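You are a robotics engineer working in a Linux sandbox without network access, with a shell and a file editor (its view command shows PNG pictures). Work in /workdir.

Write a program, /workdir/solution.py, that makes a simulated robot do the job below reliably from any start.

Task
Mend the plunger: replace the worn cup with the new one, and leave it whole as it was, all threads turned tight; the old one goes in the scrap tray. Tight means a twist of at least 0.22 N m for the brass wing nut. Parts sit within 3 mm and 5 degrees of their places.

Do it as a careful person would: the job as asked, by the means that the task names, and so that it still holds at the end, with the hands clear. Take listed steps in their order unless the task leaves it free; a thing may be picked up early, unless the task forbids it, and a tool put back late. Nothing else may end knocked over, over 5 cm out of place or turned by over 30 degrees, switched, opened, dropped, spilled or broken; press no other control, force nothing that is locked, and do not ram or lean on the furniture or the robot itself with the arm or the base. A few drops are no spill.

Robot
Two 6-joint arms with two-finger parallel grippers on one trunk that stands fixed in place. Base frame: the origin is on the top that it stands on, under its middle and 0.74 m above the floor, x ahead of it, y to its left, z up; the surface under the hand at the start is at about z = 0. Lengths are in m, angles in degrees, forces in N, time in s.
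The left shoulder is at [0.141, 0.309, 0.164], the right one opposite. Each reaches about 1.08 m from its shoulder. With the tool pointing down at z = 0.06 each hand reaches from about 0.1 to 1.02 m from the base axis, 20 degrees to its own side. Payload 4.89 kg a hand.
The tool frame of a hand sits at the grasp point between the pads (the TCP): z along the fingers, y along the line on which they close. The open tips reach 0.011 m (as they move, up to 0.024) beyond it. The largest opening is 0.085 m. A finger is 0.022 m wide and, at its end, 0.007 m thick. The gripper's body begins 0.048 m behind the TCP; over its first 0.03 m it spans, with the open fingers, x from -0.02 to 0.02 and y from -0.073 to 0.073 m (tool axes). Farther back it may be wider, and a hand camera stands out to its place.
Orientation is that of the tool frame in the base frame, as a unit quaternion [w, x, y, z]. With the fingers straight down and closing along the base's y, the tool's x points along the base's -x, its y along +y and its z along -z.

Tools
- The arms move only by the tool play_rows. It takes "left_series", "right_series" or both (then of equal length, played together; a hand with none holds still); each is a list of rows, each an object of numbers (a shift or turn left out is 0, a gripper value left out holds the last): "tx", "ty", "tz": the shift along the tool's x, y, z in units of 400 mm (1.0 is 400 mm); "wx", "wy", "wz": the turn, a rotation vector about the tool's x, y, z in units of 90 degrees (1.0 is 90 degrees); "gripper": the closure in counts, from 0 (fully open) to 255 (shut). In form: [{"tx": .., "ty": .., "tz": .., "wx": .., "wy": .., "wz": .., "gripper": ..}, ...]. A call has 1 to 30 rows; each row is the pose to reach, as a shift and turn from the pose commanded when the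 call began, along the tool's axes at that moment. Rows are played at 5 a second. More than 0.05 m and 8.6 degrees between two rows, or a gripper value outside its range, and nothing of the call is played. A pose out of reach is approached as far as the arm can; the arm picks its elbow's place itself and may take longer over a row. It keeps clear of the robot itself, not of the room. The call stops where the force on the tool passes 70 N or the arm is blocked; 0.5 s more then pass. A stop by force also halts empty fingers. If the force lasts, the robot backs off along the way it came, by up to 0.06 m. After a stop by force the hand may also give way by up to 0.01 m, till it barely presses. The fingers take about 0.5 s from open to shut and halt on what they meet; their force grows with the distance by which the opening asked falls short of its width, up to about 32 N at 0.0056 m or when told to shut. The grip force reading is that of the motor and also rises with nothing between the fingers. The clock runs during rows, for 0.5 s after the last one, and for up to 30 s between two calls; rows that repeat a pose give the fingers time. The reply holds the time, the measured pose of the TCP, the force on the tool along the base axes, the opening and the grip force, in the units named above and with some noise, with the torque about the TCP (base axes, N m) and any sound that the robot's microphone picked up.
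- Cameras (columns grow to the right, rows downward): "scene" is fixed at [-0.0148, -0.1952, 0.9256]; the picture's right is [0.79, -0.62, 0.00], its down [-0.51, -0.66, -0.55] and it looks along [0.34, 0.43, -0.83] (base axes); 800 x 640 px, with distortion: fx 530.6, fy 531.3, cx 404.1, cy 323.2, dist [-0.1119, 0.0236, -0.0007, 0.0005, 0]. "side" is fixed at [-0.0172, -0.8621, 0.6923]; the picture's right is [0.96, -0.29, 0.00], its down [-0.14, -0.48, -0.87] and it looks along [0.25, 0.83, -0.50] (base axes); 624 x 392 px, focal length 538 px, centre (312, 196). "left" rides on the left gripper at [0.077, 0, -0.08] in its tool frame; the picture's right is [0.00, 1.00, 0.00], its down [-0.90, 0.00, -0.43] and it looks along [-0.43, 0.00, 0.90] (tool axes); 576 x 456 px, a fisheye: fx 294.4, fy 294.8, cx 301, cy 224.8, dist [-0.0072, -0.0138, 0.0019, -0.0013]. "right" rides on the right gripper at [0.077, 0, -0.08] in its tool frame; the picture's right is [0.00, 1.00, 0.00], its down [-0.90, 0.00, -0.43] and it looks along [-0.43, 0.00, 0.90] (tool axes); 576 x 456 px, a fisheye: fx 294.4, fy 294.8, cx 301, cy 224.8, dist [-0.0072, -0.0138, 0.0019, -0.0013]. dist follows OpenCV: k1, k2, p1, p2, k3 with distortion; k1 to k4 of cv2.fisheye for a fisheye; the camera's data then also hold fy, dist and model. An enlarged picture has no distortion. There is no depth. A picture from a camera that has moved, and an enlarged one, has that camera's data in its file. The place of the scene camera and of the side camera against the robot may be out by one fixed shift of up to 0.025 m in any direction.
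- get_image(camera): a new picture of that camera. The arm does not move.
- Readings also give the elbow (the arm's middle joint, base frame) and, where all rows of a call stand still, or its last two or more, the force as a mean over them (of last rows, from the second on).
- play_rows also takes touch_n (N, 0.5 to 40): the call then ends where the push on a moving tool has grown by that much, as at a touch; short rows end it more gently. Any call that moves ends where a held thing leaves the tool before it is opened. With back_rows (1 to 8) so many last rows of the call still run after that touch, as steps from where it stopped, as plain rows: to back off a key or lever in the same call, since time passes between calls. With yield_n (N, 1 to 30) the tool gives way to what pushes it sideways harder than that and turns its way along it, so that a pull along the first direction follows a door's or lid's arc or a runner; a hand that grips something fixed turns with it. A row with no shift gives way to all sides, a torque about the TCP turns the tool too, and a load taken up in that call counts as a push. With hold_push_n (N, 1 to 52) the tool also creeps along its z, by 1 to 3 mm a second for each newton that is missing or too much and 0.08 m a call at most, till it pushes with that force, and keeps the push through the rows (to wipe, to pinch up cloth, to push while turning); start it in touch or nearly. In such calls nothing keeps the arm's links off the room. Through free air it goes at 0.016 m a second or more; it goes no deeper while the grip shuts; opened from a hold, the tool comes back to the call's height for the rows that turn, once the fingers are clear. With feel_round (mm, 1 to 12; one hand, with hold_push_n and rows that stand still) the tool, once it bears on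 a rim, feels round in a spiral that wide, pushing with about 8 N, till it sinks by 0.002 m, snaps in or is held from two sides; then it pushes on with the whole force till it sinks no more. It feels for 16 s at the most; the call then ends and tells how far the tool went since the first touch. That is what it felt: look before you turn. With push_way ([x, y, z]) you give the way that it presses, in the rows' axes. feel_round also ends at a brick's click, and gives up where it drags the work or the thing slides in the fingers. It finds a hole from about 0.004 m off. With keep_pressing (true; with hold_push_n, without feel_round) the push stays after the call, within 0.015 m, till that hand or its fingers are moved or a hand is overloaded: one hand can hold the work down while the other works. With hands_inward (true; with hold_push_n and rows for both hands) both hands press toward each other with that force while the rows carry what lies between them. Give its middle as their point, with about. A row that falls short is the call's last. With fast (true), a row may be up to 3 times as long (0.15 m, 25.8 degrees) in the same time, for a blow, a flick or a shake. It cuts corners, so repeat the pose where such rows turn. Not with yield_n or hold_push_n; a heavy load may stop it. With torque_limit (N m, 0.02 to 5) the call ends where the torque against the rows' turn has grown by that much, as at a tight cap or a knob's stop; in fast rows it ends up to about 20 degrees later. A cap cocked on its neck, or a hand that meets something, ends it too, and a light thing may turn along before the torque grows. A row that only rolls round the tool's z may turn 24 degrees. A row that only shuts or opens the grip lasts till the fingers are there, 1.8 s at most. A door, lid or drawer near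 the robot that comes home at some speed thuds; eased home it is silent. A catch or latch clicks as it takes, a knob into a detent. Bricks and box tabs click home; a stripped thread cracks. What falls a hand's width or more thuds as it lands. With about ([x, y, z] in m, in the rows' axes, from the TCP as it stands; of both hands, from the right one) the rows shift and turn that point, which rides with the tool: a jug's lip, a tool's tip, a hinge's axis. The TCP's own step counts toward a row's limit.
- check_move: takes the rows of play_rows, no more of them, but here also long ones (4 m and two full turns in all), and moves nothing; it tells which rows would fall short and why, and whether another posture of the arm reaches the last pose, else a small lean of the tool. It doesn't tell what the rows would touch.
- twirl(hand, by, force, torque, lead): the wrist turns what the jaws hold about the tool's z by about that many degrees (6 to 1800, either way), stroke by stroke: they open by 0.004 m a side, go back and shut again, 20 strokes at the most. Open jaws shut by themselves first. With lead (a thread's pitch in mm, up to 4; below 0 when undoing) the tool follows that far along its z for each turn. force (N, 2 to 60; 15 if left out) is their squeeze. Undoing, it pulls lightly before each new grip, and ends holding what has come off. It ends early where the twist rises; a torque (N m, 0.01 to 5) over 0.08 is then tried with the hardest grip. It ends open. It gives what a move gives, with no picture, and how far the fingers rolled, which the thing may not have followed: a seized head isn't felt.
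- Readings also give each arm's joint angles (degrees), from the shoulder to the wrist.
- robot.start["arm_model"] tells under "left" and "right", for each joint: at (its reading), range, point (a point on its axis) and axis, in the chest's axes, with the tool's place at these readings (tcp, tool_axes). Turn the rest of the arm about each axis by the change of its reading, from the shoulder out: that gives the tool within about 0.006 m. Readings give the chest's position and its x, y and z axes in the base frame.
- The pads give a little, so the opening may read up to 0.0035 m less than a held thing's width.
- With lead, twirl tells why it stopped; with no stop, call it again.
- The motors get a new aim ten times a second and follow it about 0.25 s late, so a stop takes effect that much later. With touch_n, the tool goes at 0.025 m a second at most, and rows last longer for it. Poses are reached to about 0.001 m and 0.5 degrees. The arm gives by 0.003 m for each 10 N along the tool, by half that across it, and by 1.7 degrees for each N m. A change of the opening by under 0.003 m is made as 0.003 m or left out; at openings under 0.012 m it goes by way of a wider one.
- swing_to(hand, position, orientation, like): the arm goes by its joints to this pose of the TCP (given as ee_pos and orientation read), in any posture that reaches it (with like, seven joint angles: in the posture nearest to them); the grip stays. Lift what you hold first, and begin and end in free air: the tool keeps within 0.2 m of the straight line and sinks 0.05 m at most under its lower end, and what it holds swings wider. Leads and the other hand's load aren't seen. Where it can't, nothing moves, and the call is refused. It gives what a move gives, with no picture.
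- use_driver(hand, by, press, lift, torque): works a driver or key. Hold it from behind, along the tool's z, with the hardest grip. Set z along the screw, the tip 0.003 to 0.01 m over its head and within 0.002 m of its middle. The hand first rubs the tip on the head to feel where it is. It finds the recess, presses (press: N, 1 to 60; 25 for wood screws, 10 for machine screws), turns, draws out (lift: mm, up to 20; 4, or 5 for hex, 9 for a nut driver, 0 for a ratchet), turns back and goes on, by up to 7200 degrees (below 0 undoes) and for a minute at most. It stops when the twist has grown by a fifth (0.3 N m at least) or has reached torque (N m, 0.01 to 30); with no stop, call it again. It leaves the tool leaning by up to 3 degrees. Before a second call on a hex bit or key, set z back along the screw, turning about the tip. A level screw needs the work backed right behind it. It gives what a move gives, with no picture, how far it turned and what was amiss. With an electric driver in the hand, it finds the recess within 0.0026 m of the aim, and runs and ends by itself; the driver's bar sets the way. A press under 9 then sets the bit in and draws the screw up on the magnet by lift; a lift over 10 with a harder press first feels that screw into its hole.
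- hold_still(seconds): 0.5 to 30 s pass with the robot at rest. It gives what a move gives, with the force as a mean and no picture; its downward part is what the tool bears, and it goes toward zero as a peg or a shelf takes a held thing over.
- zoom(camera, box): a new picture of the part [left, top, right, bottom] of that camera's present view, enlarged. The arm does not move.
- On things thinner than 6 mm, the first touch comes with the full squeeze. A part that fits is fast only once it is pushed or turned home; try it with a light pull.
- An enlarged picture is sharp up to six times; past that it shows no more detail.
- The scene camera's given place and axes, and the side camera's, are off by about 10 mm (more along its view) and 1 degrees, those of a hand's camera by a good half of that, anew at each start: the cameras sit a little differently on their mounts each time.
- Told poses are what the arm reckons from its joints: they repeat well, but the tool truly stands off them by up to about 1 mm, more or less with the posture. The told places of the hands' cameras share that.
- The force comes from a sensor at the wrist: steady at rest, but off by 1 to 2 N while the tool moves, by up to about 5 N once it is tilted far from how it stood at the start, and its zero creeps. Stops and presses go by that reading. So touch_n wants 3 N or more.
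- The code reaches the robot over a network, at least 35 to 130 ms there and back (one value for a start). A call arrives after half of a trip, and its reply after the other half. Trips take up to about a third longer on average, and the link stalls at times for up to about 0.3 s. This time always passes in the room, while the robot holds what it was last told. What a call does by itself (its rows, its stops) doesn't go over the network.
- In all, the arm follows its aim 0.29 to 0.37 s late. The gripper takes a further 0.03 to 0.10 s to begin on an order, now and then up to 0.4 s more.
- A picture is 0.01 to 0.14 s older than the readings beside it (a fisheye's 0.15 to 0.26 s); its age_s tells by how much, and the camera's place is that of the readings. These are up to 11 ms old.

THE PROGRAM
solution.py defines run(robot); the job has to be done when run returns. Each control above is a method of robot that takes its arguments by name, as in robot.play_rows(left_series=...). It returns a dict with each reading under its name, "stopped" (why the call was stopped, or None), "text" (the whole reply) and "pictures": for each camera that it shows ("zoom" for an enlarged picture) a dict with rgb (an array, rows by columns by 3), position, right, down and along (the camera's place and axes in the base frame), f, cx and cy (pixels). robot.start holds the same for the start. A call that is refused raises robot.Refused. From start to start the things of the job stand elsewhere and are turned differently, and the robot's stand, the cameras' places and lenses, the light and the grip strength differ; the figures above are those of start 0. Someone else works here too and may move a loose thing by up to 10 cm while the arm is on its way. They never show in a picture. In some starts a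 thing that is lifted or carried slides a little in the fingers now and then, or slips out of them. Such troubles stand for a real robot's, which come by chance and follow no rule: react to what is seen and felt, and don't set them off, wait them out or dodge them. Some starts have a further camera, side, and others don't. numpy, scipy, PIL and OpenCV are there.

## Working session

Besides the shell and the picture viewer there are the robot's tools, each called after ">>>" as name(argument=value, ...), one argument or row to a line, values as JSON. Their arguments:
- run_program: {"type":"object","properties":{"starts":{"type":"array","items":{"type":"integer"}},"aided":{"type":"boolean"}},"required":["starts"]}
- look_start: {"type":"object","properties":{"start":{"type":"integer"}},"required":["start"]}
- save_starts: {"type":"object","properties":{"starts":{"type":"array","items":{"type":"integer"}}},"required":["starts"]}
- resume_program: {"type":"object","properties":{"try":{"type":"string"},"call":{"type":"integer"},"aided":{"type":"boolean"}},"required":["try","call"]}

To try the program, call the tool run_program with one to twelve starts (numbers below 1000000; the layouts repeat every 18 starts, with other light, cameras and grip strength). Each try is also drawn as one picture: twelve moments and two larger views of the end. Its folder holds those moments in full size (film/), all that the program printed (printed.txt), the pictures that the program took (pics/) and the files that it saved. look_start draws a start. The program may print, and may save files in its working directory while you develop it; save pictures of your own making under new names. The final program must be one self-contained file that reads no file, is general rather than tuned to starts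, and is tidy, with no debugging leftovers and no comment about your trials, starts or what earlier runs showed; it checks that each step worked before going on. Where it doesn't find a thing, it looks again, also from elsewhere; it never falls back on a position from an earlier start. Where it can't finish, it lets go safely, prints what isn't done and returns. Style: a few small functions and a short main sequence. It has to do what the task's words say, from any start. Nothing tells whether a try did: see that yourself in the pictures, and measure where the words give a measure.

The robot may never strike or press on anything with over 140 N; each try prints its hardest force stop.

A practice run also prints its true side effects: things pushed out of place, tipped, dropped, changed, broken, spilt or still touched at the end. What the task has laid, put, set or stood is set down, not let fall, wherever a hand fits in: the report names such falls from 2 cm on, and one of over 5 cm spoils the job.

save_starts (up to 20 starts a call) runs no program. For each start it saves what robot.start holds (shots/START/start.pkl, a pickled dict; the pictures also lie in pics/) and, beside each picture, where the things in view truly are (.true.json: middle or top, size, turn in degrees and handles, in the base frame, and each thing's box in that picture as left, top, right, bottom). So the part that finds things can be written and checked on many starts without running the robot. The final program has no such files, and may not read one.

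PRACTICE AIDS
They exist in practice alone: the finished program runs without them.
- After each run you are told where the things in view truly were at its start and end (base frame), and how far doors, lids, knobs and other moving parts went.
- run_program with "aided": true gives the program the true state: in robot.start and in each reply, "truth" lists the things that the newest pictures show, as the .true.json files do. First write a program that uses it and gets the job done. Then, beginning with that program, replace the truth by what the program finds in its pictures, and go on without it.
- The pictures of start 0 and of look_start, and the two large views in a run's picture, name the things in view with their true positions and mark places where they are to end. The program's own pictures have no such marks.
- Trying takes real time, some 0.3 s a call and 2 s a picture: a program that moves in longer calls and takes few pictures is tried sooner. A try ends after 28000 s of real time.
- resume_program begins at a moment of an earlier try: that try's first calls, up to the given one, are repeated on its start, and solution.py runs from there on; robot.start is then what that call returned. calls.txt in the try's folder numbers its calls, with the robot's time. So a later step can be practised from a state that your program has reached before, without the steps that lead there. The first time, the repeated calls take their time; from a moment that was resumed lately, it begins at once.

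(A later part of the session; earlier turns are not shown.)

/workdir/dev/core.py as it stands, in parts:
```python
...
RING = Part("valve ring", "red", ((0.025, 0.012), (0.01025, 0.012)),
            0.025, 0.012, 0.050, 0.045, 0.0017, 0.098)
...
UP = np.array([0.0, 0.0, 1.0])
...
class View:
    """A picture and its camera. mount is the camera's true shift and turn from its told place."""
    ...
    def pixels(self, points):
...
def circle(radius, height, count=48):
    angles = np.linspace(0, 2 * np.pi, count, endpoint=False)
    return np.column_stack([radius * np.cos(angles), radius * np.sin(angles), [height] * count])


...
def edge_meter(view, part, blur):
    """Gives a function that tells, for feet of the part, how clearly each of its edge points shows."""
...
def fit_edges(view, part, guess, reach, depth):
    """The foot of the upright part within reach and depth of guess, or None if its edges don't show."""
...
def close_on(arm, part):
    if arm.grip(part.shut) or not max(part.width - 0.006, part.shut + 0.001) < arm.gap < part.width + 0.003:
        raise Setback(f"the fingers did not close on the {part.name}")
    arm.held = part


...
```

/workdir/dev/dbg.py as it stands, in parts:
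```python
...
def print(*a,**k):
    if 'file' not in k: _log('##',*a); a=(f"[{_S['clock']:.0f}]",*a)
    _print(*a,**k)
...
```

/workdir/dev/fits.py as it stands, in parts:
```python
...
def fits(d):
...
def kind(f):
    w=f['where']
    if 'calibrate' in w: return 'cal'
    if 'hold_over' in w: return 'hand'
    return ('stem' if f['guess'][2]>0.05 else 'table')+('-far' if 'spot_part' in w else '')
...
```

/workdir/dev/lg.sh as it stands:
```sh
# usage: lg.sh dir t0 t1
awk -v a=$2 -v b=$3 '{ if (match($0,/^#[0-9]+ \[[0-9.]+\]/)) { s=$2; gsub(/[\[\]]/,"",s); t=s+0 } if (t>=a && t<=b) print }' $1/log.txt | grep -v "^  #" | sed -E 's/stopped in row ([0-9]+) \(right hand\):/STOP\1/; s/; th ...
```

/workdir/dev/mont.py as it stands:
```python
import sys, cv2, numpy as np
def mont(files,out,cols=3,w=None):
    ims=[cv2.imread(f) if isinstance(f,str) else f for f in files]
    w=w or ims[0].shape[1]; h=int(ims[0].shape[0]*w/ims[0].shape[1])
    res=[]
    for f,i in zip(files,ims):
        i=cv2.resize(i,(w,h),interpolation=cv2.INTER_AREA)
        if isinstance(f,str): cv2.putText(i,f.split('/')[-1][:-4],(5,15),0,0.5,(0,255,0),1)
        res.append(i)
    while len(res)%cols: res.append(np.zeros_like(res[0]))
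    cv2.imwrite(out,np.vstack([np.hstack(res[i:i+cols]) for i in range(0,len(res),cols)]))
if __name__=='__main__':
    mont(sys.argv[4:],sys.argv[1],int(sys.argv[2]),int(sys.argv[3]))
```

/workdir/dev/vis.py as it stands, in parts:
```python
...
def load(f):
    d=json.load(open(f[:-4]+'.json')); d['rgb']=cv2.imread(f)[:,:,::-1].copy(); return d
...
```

```bash
cd /workdir && for d in runs/012_start*; do grep -B4 "slipped out" $d/log.txt | grep "^#[0-9]" | tail -8 | sed -E 's/stopped in row ([0-9]+) \(right hand\):/STOP\1/; s/; the commanded.*//; s/, /,/g; s/ lean=-?0\.[0-9]//; s/F=\[[^]]*\] Tz=[-0-9.]+//' | cut -c1-190 | sed "s/^/${d: -3} /" | grep -E "left the tool|thud"; done; python3 - <<'EOF'
import sys,glob; sys.path.insert(0,'dev')
from fits import *
for d in sorted(glob.glob('runs/012_start*')):
    for f in fits(d):
        if kind(f)=='hand' and f['foot'] is not None:
            e=(f['foot']-f['true'])*1000; g=(f['guess']-f['true'])*1000
            if f['part']=='valve ring' or np.abs(g).max()>2.5 or f['tilt']>1: print(d[-3:],f['pic'][-12:],f['part'],'err',e,'guess err',g,f['tilt'],f['shown'])
EOF
grep -h "close_on/grip" runs/012_start*/log.txt | grep -v -E "regrip|nut" | grep -oE "w=0\.0[0-9]+ g=[0-9.]+" | sort | awk '{split($1,a,"="); k=int(a[2]*200); split($2,b,"="); if(!(k in n)||b[2]<mn[k])mn[k]=b[2]; if(b[2]>mx[k])mx[k]=b[2]; if(!(k in n))w0[k]=a[2]; w1[k]=a[2]; n[k]++} END{for(k in n)print w0[k],w1[k],n[k],mn[k],mx[k]}' | sort
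```

```text
107 #118 [169.7] lay_aside/set_down/approach/travel/roll p=[0.2263,0.0228,0.2004] yaw=315.1  w=0.0 g=31.8 heard: thud | STOP2 the held thing left the tool
107 #138 [187.3] lay_aside/take/rise/shift/move p=[0.2247,0.024,0.1651] yaw=307.6  w=0.0 g=31.4 STOP4 the held thing left the tool
108 #287 [363.5] start_thread/take/rise/shift/move p=[0.1377,0.1864,0.1962] yaw=285.5  w=0.0 g=27.8 STOP5 the held thing left the tool
111 #141 [219.1] lay_aside/set_down/approach/travel/move p=[0.3052,0.1794,0.1997] yaw=300.0  w=0.0441 g=0.0 heard: thud | STOP4 the held thing left the tool
113 #230 [312.3] thread_on/take/rise/shift/move p=[0.2157,-0.045,0.1986] yaw=180.2  w=0.0 g=20.0 STOP5 the held thing left the tool
114 #292 [386.9] start_thread/hold_over_stem/approach/travel/move p=[0.1264,0.1127,0.1996] yaw=299.9  w=0.0 g=24.2 heard: thud | STOP3 the held thing left the tool
106 301_zoom.png valve ring err [-0.4 -1.8 -0.3] guess err [ 0.5 -1.6  0.9] 0.0 [0.54 0.96]
108 307_zoom.png valve ring err [-1.8  0.9 -1.2] guess err [-0.5  0.5  0.7] 0.0 [0.46 0.98]
109 293_zoom.png valve ring err [ 0.3  0.6 -0.1] guess err [-0.6  0.   5.8] 0.0 [0.71 0.98]
109 317_zoom.png wing nut err [0.  0.7 0.2] guess err [-0.5  0.   5.2] 0.0 [0.56 1.  ]
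110 288_zoom.png follower err [-0.5 -0.6  0.5] guess err [ 0.2 -0.9  6.9] 0.0 [0.79 0.98 0.48]
110 311_zoom.png valve ring err [ 0.   0.3 -0.5] guess err [ 0.4 -1.1  6.7] 0.0 [0.73 0.96]
111 339_zoom.png valve ring err [ 1.6 -1.3 -1.5] guess err [-0.6 -1.   1. ] 0.0 [0.69 0.96]
112 318_zoom.png valve ring err [ 0.9 -0.6 -0.6] guess err [0.6 0.3 0.3] 0.0 [0.67 0.98]
112 344_zoom.png wing nut err [ 0.7 -0.8  1.3] guess err [-0.8  1.   3.1] 0.0 [0.54 0.96]
113 314_zoom.png valve ring err [ 1.8 -0.5 -1.3] guess err [-0.2 -0.1  1.2] 0.0 [0.69 0.71]
114 309_zoom.png valve ring err [-0.7  0.8 -0.6] guess err [ 0.3 -0.4  0.3] 0.0 [0.69 0.96]
115 303_zoom.png valve ring err [ 1.6  1.2 -0.1] guess err [0.6 0.8 1. ] 0.0 [0.79 0.9 ]
116 258_zoom.png new cup err [-0.8 -1.1  0.6] guess err [-0.7 -0.9  5.9] 0.0 [0.83 0.9  0.9 ]
116 316_zoom.png valve ring err [ 0.5 -0.5 -0.9] guess err [-0.1  0.9  0.7] 0.0 [0.65 0.96]
117 320_zoom.png valve ring err [ 3.8  0.4 -2.5] guess err [0.7 0.2 0.6] 0.0 [0.6  0.98]
0.0295 0.0297 16 23.0 41.6
0.0326 0.0341 24 22.6 42.2
0.0468 0.0499 24 3.6 16.2
0.0555 0.0565 23 16.6 40.6
```

```bash
cd /workdir && python3 - <<'EOF'
import sys,glob; sys.path.insert(0,'dev')
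from fits import *
from vis import load
import core, cv2, mont
ims=[]
for d in ['runs/012_start117','runs/012_start108','runs/012_start113','runs/012_start109']:
    for f in fits(d):
        if kind(f)=='hand' and f['part']=='valve ring':
            p=load(f['pic']); p['position']=np.array(p['position']); v=core.View(p,f['mount'])
            img=np.ascontiguousarray(p['rgb'][:,:,::-1])
            for foot,col in((f['foot'],(0,255,0)),(f['true'],(255,255,0))):
                for e in core.RING.edges:
                    for u in v.pixels(foot+core.circle(*e)): cv2.circle(img,(int(u[0]),int(u[1])),1,col,-1)
            ims.append(img)
mont.mont(ims,'/tmp/m.png',2,600)
EOF
grep -h -A0 "thread_on/take/grasp/close_on" runs/012_start{117,108,113,109}/log.txt | grep "w=0.04" | cut -c1-200
```

```text
#277 [331.4] thread_on/take/grasp/close_on/grip p=[0.1253, 0.1965, 0.0237] yaw=195.1 lean=-0.2 F=[-0.7, 0.0, 0.3] Tz=0.01 w=0.0477 g=10.8 
#263 [336.9] thread_on/take/grasp/close_on/grip p=[0.3869, 0.0821, 0.0241] yaw=345.1 lean=0.1 F=[-0.4, -0.2, 0.9] Tz=-0.02 w=0.0473 g=5.2 
#270 [355.4] thread_on/take/grasp/close_on/grip p=[0.0381, 0.1882, 0.0241] yaw=179.7 lean=0.1 F=[0.3, -0.2, 0.2] Tz=-0.01 w=0.048 g=9.7 
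#250 [329.6] thread_on/take/grasp/close_on/grip p=[0.0413, 0.1861, 0.0225] yaw=285.2 lean=0.2 F=[0.3, -0.3, 0.3] Tz=0.0 w=0.0472 g=3.6 
```

View /tmp/m.png

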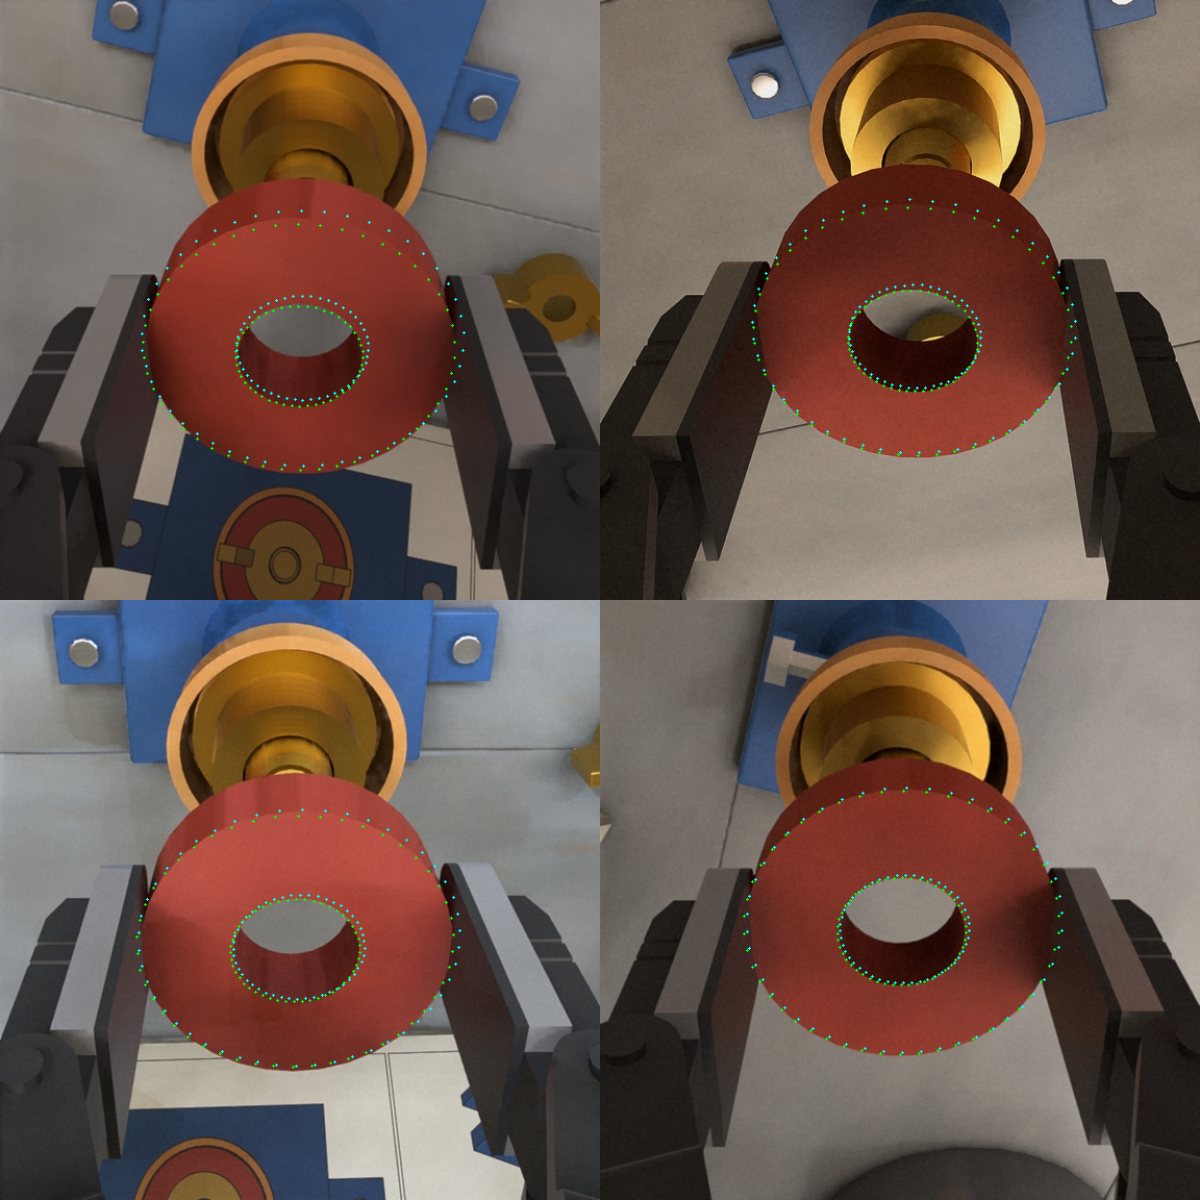

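```bash
cd /workdir && cat > /tmp/t.py <<'EOF'
import sys,glob,re; sys.path.insert(0,'dev')
from fits import *
from vis import load
import core
from core import *
oc=core.circle
data=[]
for d in sorted(glob.glob('runs/01[02]_start*')):
    L=open(d+'/log.txt').read()
    w=re.findall(r'thread_on/take/grasp/close_on.*w=(0\.04\d+)',L)
    for f in fits(d):
        if kind(f)=='hand' and f['part']=='valve ring':
            p=load(f['pic']); p['position']=np.array(p['position']); data.append((d,f,View(p,f['mount']),float(w[-1])))
for sy,sx in((1,1),(0.97,1),(0.97,1.015),(0.96,1.02),(0.95,1.025),(0.98,0.98)):
    E=[]
    for d,f,v,w in data:
        y=v.axes[:,0]*[1,1,0]; y/=np.linalg.norm(y); x=np.cross(y,UP)
        S=np.eye(3)+(sy-1)*np.outer(y,y)+(sx-1)*np.outer(x,x)
        core.circle=lambda *a,**k: oc(*a,**k)@S
        foot=fit_edges(v,RING,f['guess'],0.012,0.012)
        e=(foot-f['true'])*1000; E.append([e@x,e@y,e[2],edge_meter(v,RING,1.3)(foot[None]).mean(),w*1000])
    E=np.array(E); print(sy,sx,'mean',E.mean(0),'sd',E.std(0),'max',np.abs(E).max(0)); 
    if sy in(1,0.96): print(E.T)
EOF
python3 /tmp/t.py
```

```text
1 1 mean [ 1.2296 -0.0198 -0.8292  2.7219 47.4176] sd [0.9783 0.9208 0.7209 0.3697 0.4718] max [ 3.5788  1.7648  2.402   3.2505 48.4   ]
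[[ 2.8326 -0.5525  0.985   2.2978  0.755   0.8854  0.4893  1.9895  0.4236  0.3413  1.3374  1.0376  1.7816  0.8046  1.2875  0.6288  3.5788]
 [ 1.1154  0.4565 -0.1459  0.3748 -0.8924  1.447   1.7648 -0.4556 -0.4878 -0.0105 -1.7099  0.2391 -0.5095  0.7083 -1.5161 -0.1862 -0.5294]
 [-1.7757 -0.1578 -1.7456  0.2594 -0.5844 -0.3729 -0.2788 -1.2728 -0.0916 -0.4915 -1.6501 -0.5313 -1.3174 -0.6606 -0.104  -0.9186 -2.402 ]
 [ 2.8371  2.7782  3.19    2.053   3.2505  3.0868  2.7926  2.6896  2.9363  3.0522  2.8013  2.4128  2.0614  2.777   3.0337  2.274   2.2452]
 [48.     47.3    47.9    47.6    47.2    46.6    46.8    47.3    47.2    47.3    47.7    46.8    48.     47.2    48.4    47.1    47.7   ]]
0.97 1 mean [-0.0731 -0.0051  0.6731  3.1106 47.4176] sd [0.7545 0.9387 0.4329 0.3931 0.4718] max [ 1.9505  1.9774  1.4423  3.6752 48.4   ]
0.97 1.015 mean [ 0.5627 -0.0189 -0.0738  3.0986 47.4176] sd [0.7099 0.9299 0.4528 0.3915 0.4718] max [ 2.0918  1.8849  0.999   3.6059 48.4   ]
0.96 1.02 mean [ 0.3896 -0.0211  0.1233  2.9387 47.4176] sd [0.6191 0.9203 0.456  0.3787 0.4718] max [ 1.8841  1.824   1.5143  3.4636 48.4   ]
[[ 1.3099 -1.0033  0.0517  0.4286  0.0739  0.6215  0.1711  0.783   0.3025 -0.1111  0.0721  0.8162  0.5303  0.1954  0.6875 -0.1902  1.8841]
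 [ 1.1145  0.3723 -0.1526  0.3724 -0.9219  1.4239  1.824  -0.3942 -0.6223 -0.0142 -1.6589  0.3239 -0.5135  0.6611 -1.5111 -0.1663 -0.496 ]
 [ 0.0056  0.42   -0.475   1.5143  0.2579  0.0339  0.125  -0.0342  0.2019  0.1337 -0.223  -0.2147  0.1645 -0.0278  0.72    0.0514 -0.5567]
 [ 3.3887  2.7943  3.3083  2.0218  3.3738  3.079   3.225   2.8488  2.8659  2.9228  3.4636  2.5654  2.709   2.8368  3.156   2.3168  3.082 ]
 [48.     47.3    47.9    47.6    47.2    46.6    46.8    47.3    47.2    47.3    47.7    46.8    48.     47.2    48.4    47.1    47.7   ]]
0.95 1.025 mean [ 0.1646 -0.0107  0.3588  2.6661 47.4176] sd [0.7122 0.9138 0.4912 0.3465 0.4718] max [ 1.5133  1.8642  1.883   3.2148 48.4   ]
0.98 0.98 mean [-0.5782 -0.0057  1.2547  2.7134 47.4176] sd [0.729  0.9075 0.4758 0.3787 0.4718] max [ 2.376   1.8325  2.0932  3.2497 48.4   ]
```

```bash
cd /workdir && python3 - <<'EOF'
import glob,re,numpy as np
for d in sorted(glob.glob('runs/01[02]_start*')):
    L=[l for l in open(d+'/log.txt') if re.match(r'#\d',l)]
    def P(l): return float(re.search(r'p=\[.*?, .*?, (.*?)\]',l)[1])*1000, float(re.search(r'F=\[.*?, .*?, (.*?)\]',l)[1])
    o=[]
    for i,l in enumerate(L):
        if 'thread_holds' in l and 'thread_holds' not in L[i-1]:
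            (z0,f0),(z1,f1)=P(L[i-1]),P(l); held='thread_holds' in L[i+1]
            o.append(f"{'S' if 'start_thread' in l else ''}{'H' if held else 'free'}({z1-z0:.1f},{f0:.0f}>{f1:.0f})")
    n=sum('unscrew/roll' in l for l in L); m=sum('run_down/roll' in l for l in L)
    tz=[re.search(r'Tz=(\S+)',l)[1] for l in L if 'tighten/roll' in l]
    print(d[-3:],n,m,' '.join(o),'|',len(tz),tz[-3:])
EOF
python3 - <<'EOF'
import pickle,numpy as np
np.set_printoptions(precision=3,suppress=True,linewidth=200)
s=pickle.load(open('/workdir/shots/0/start.pkl','rb')); m=s['arm_model']['right']
for k,v in m.items(): print(k,np.array(v))
EOF
```

```text
100 13 12 H(0.0,-1>-8) H(0.0,2>-5) free(2.6,-1>-2) SH(0.0,5>-2) | 5 ['0.3', '0.22', '0.37']
101 13 12 H(0.0,0>-7) H(0.1,1>-9) free(2.8,1>-1) SH(0.0,5>-2) | 7 ['0.32', '0.24', '0.38']
102 13 12 H(0.0,2>-6) H(0.0,1>-5) H(0.0,5>-4) free(3.0,-1>-1) SH(0.0,5>-2) | 9 ['0.28', '0.32', '0.34']
103 13 0 H(0.0,1>-7) H(0.0,0>-8) H(0.0,1>-7) H(0.0,0>-8) free(3.3,-0>-2) | 0 []
104 13 12 H(0.0,3>-6) H(0.0,0>-9) H(0.1,0>-9) free(3.0,0>-1) SH(0.0,5>-1) | 8 ['0.27', '0.21', '0.33']
105 13 12 H(0.0,3>-6) H(0.0,-0>-10) H(0.0,2>-6) free(2.7,0>-1) SH(0.0,5>-3) | 9 ['0.21', '0.3', '0.35']
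106 13 12 H(0.0,0>-7) H(0.0,1>-8) H(0.0,1>-7) free(3.0,1>-1) SH(0.0,4>-3) | 7 ['0.29', '0.45', '0.47']
107 13 0 H(0.0,0>-4) H(0.0,4>-4) free(3.4,-0>-1) | 0 []
108 13 12 H(0.0,0>-5) H(0.0,0>-7) free(2.8,0>-1) SH(0.0,6>-1) | 10 ['0.28', '0.47', '0.45']
109 13 12 H(0.0,2>-7) free(2.5,0>-1) SH(0.0,6>-1) | 8 ['0.32', '0.44', '0.45']
110 13 12 H(0.1,-0>-8) free(2.7,-0>-0) SH(0.0,6>-0) | 12 ['0.33', '0.42', '0.45']
111 13 12 H(0.0,0>-8) H(0.0,0>-8) free(3.8,0>-1) SH(0.0,4>-3) | 13 ['0.35', '0.44', '0.47']
112 13 12 free(2.4,0>-1) SH(0.0,8>-0) | 13 ['0.21', '0.38', '0.52']
113 13 12 H(0.0,-0>-8) H(0.0,-0>-6) free(2.8,-0>-1) SH(0.0,1>-7) | 11 ['0.31', '0.33', '0.35']
114 13 12 H(0.0,1>-6) H(0.0,0>-7) H(0.0,1>-8) free(3.5,1>-0) SH(0.1,2>-5) | 13 ['0.27', '0.54', '0.37']
115 13 12 H(0.0,0>-6) H(0.0,0>-8) free(3.0,-1>-2) SH(0.0,5>-3) | 10 ['0.31', '0.39', '0.34']
116 13 12 H(0.0,-0>-8) H(0.0,0>-8) H(0.0,-1>-8) free(3.1,-0>-1) SH(0.0,7>-1) | 14 ['0.33', '0.56', '0.58']
117 13 12 H(0.0,1>-6) H(0.0,0>-6) free(2.9,0>-1) SH(0.0,6>-0) | 4 ['0.26', '0.34', '0.38']
at [39.14  5.64  0.   79.2  84.8  90.04 39.14]
range [[-170.  170.]
 [ -95.  112.]
 [   0.    0.]
 [   2.  164.]
 [ -66.  273.]
 [-170.  170.]
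 [-175.  175.]]
point [[ 0.06  -0.42   0.   ]
 [-0.027 -0.313  0.   ]
 [-0.027 -0.313  0.   ]
 [ 0.088 -0.388  0.423]
 [ 0.391 -0.142  0.458]
 [ 0.311 -0.043  0.458]
 [ 0.388  0.02   0.358]]
axis [[ 0.     0.     1.   ]
 [-0.631  0.776  0.   ]
 [ 0.     0.     0.   ]
 [-0.631  0.776  0.   ]
 [ 0.631 -0.776  0.   ]
 [-0.776 -0.631  0.001]
 [-0.    -0.001 -1.   ]]
slides [False False False False False False False]
tcp [0.388 0.02  0.216]
tool_axes [[-1.     0.     0.   ]
 [ 0.     1.    -0.001]
 [-0.    -0.001 -1.   ]]
```

```bash
cd /workdir && bash dev/lg.sh runs/012_start117 333 350 230; for d in runs/01[02]_start*; do grep "thread_on/feel" $d/log.txt | sed -E 's/.*p=\[([^]]*)\].*F=\[([^]]*)\].*w=([0-9.]+).*/\1 F \2 w \3/' | awk -v d=${d: -3} '{printf "%s z%s F(%s%s%s) w%s | ", (NR==1?d:""), $3, $5,$6,$7,$9} END{print ""}'; done; python3 - <<'EOF'
import sys; sys.path.insert(0,'dev')
from fits import *
import mont
F=[f for f in fits('runs/012_start115') if f['part'] in('new cup','worn cup','follower') and f['guess'][2]>0.05]
print([(f['pic'][-12:],f['where'][-30:]) for f in F])
mont.mont([f['pic'] for f in F][:12],'/tmp/m.png',4,400)
EOF
```

```text
#278 [333.3] shift/move p=[0.1245,0.197,0.1995] yaw=195.1 F=[-0.2,0.0,-0.2] Tz=0.0 w=0.0477 g=10.7 
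#280 [335.2] travel/move p=[0.2197,0.0996,0.2001] yaw=195.1 F=[-1.1,-0.4,-0.3] Tz=0.0 w=0.0477 g=11.1 
#281 [336.4] hold_over_stem/move p=[0.2197,0.0999,0.1665] yaw=195.1 F=[-0.6,-0.7,-0.1] Tz=0.03 w=0.0477 g=10.5 
   FIT valve ring guess=[0.2197 0.1002 0.1436] -> [0.2228 0.1004 0.1405] shown=[0.6  0.98] TRUE [0.219 0.1   0.143] tilt=0 yaw=-105.0 err=[ 3.8  0.4 -2.5]
#283 [337.9] shift/move p=[0.2175,0.0996,0.1584] yaw=195.1 F=[-0.6,-0.2,0.0] Tz=0.02 w=0.0477 g=11.0 
#284 [340.5] thread_on/feel p=[0.2193,0.0997,0.123] yaw=194.9 F=[2.5,-0.3,0.7] Tz=0.01 w=0.0499 g=23.1 STOP8 the force on the tool changed by as much as was asked
#285 [341.4] release/grip p=[0.2183,0.1001,0.1227] yaw=194.9 F=[0.1,-0.2,0.5] Tz=0.0 w=0.066 g=0.0 
#286 [342.8] shift/move p=[0.2187,0.0999,0.1997] yaw=194.9 F=[-0.4,-0.2,-0.1] Tz=-0.01 w=0.066 g=0.0 
   FIT valve ring guess=[0.2206 0.1004 0.104 ] -> [0.2203 0.1006 0.0984] shown=[1.   0.81] TRUE [0.22  0.1   0.098] tilt=0 yaw=-105.0 err=[0.3 0.6 0.4]
   FIT wing nut guess=[0.2872 0.2174 0.003 ] -> [0.2894 0.219  0.0002] shown=[0.6  0.98] TRUE [0.288 0.217 0.   ] tilt=0 yaw=83.0 err=[1.4 2.  0.2]
   WINGS 81.0 true 83.0
#290 [344.5] grasp/grip p=[0.2187,0.0998,0.1996] yaw=194.9 F=[-0.2,0.1,-0.4] Tz=-0.01 w=0.0701 g=0.1 
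#292 [346.4] travel/move p=[0.288,0.2195,0.1991] yaw=194.9 F=[-0.4,-0.5,-0.3] Tz=-0.01 w=0.0701 g=0.0 
#293 [347.8] travel/roll p=[0.2879,0.2195,0.1992] yaw=283.8 F=[0.0,0.4,0.3] Tz=0.03 w=0.0701 g=0.0 
#294 [349.1] travel/move p=[0.2879,0.2195,0.1992] yaw=283.6 F=[0.2,0.1,0.0] Tz=0.01 w=0.0701 g=0.1 
100 z0.0885 F(-0.7,0.0,-1.1) w0.0564 |  z0.1072 F(-0.3,-0.7,-2.0) w0.0328 |  z0.1224 F(-2.1,2.0,4.8) w0.05 | 
101 z0.0884 F(0.1,-0.2,1.3) w0.0564 |  z0.1079 F(-0.1,-0.2,-1.8) w0.0328 |  z0.1214 F(0.1,0.7,0.5) w0.0484 | 
102 z0.0876 F(0.2,-0.2,-0.4) w0.0562 |  z0.1071 F(-1.2,-1.4,1.7) w0.0338 |  z0.1239 F(-1.3,-0.3,1.5) w0.0502 | 
103 z0.0884 F(0.0,0.3,0.7) w0.056 |  z0.1071 F(0.7,0.5,-1.3) w0.0328 |  z0.1228 F(0.8,0.2,1.0) w0.0484 | 
104 z0.0888 F(0.6,0.0,1.6) w0.0556 |  z0.1082 F(0.4,0.2,-1.1) w0.0341 |  z0.1215 F(0.6,0.6,0.9) w0.0484 | 
105 z0.0891 F(0.3,0.8,0.9) w0.0559 |  z0.1078 F(0.3,0.1,-1.6) w0.0329 |  z0.1201 F(-0.2,0.1,1.2) w0.0485 | 
106 z0.0878 F(0.1,0.4,1.6) w0.0559 |  z0.1073 F(1.1,-0.1,0.0) w0.0341 |  z0.121 F(0.5,-1.2,1.1) w0.0485 | 

108 z0.0885 F(-0.4,0.1,0.9) w0.0559 |  z0.1085 F(-0.7,-0.5,-0.5) w0.0328 |  z0.1218 F(-0.8,-0.3,1.2) w0.0484 | 
109 z0.0876 F(0.4,0.1,-0.2) w0.0565 |  z0.1078 F(0.4,0.1,-0.6) w0.0328 |  z0.125 F(0.0,-0.4,1.6) w0.0482 | 
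110 z0.0878 F(0.7,0.5,1.6) w0.0564 |  z0.1141 F(0.5,-0.2,-0.3) w0.0326 |  z0.1268 F(0.9,0.4,1.8) w0.0483 | 
111 z0.088 F(0.1,0.4,1.3) w0.0565 |  z0.1076 F(0.1,0.4,-1.1) w0.0336 |  z0.121 F(2.5,1.0,3.8) w0.05 | 
112 z0.0905 F(-0.5,1.6,1.4) w0.0564 |  z0.1076 F(0.0,1.8,-0.3) w0.0328 |  z0.1201 F(-0.6,0.8,1.1) w0.0484 | 
113 z0.0884 F(-0.1,-0.5,0.4) w0.0555 |  z0.1076 F(0.0,-0.3,-1.7) w0.0341 |  z0.1226 F(0.7,-0.1,-1.0) w0.0499 | 
114 z0.0884 F(0.0,-0.1,1.9) w0.056 |  z0.1081 F(0.2,0.2,-0.9) w0.034 |  z0.1216 F(0.3,0.3,1.5) w0.0484 | 
115 z0.1247 F(-0.5,-0.3,-0.9) w0.0557 |  z0.0886 F(-0.3,0.0,0.4) w0.0557 |  z0.1082 F(0.2,-0.1,-1.9) w0.0339 |  z0.1198 F(-0.1,-0.6,5.6) w0.0501 | 
116 z0.093 F(-0.4,0.6,0.7) w0.0557 |  z0.0929 F(-0.4,-0.3,1.3) w0.0557 |  z0.1082 F(-0.1,0.2,-0.3) w0.0336 |  z0.1216 F(0.1,-0.7,1.1) w0.0485 | 
117 z0.0904 F(0.1,-0.5,1.0) w0.0564 |  z0.1072 F(-0.7,0.3,-1.2) w0.0329 |  z0.123 F(2.5,-0.3,0.7) w0.0499 | 
[('170_zoom.png', 'take/find/on_stem/locate/close'), ('176_zoom.png', '_aside/take/grasp/locate/close'), ('178_zoom.png', '_aside/take/grasp/locate/close'), ('196_zoom.png', 'take/find/on_stem/locate/close'), ('200_zoom.png', 'scrap/take/grasp/locate/close'), ('202_zoom.png', 'scrap/take/grasp/locate/close'), ('248_zoom.png', 'on/hold_over_stem/locate/close'), ('256_zoom.png', 'on/hold_over_stem/locate/close'), ('261_zoom.png', 'thread_on/on_stem/locate/close'), ('280_zoom.png', 'on/hold_over_stem/locate/close'), ('285_zoom.png', 'thread_on/on_stem/locate/close')]
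```

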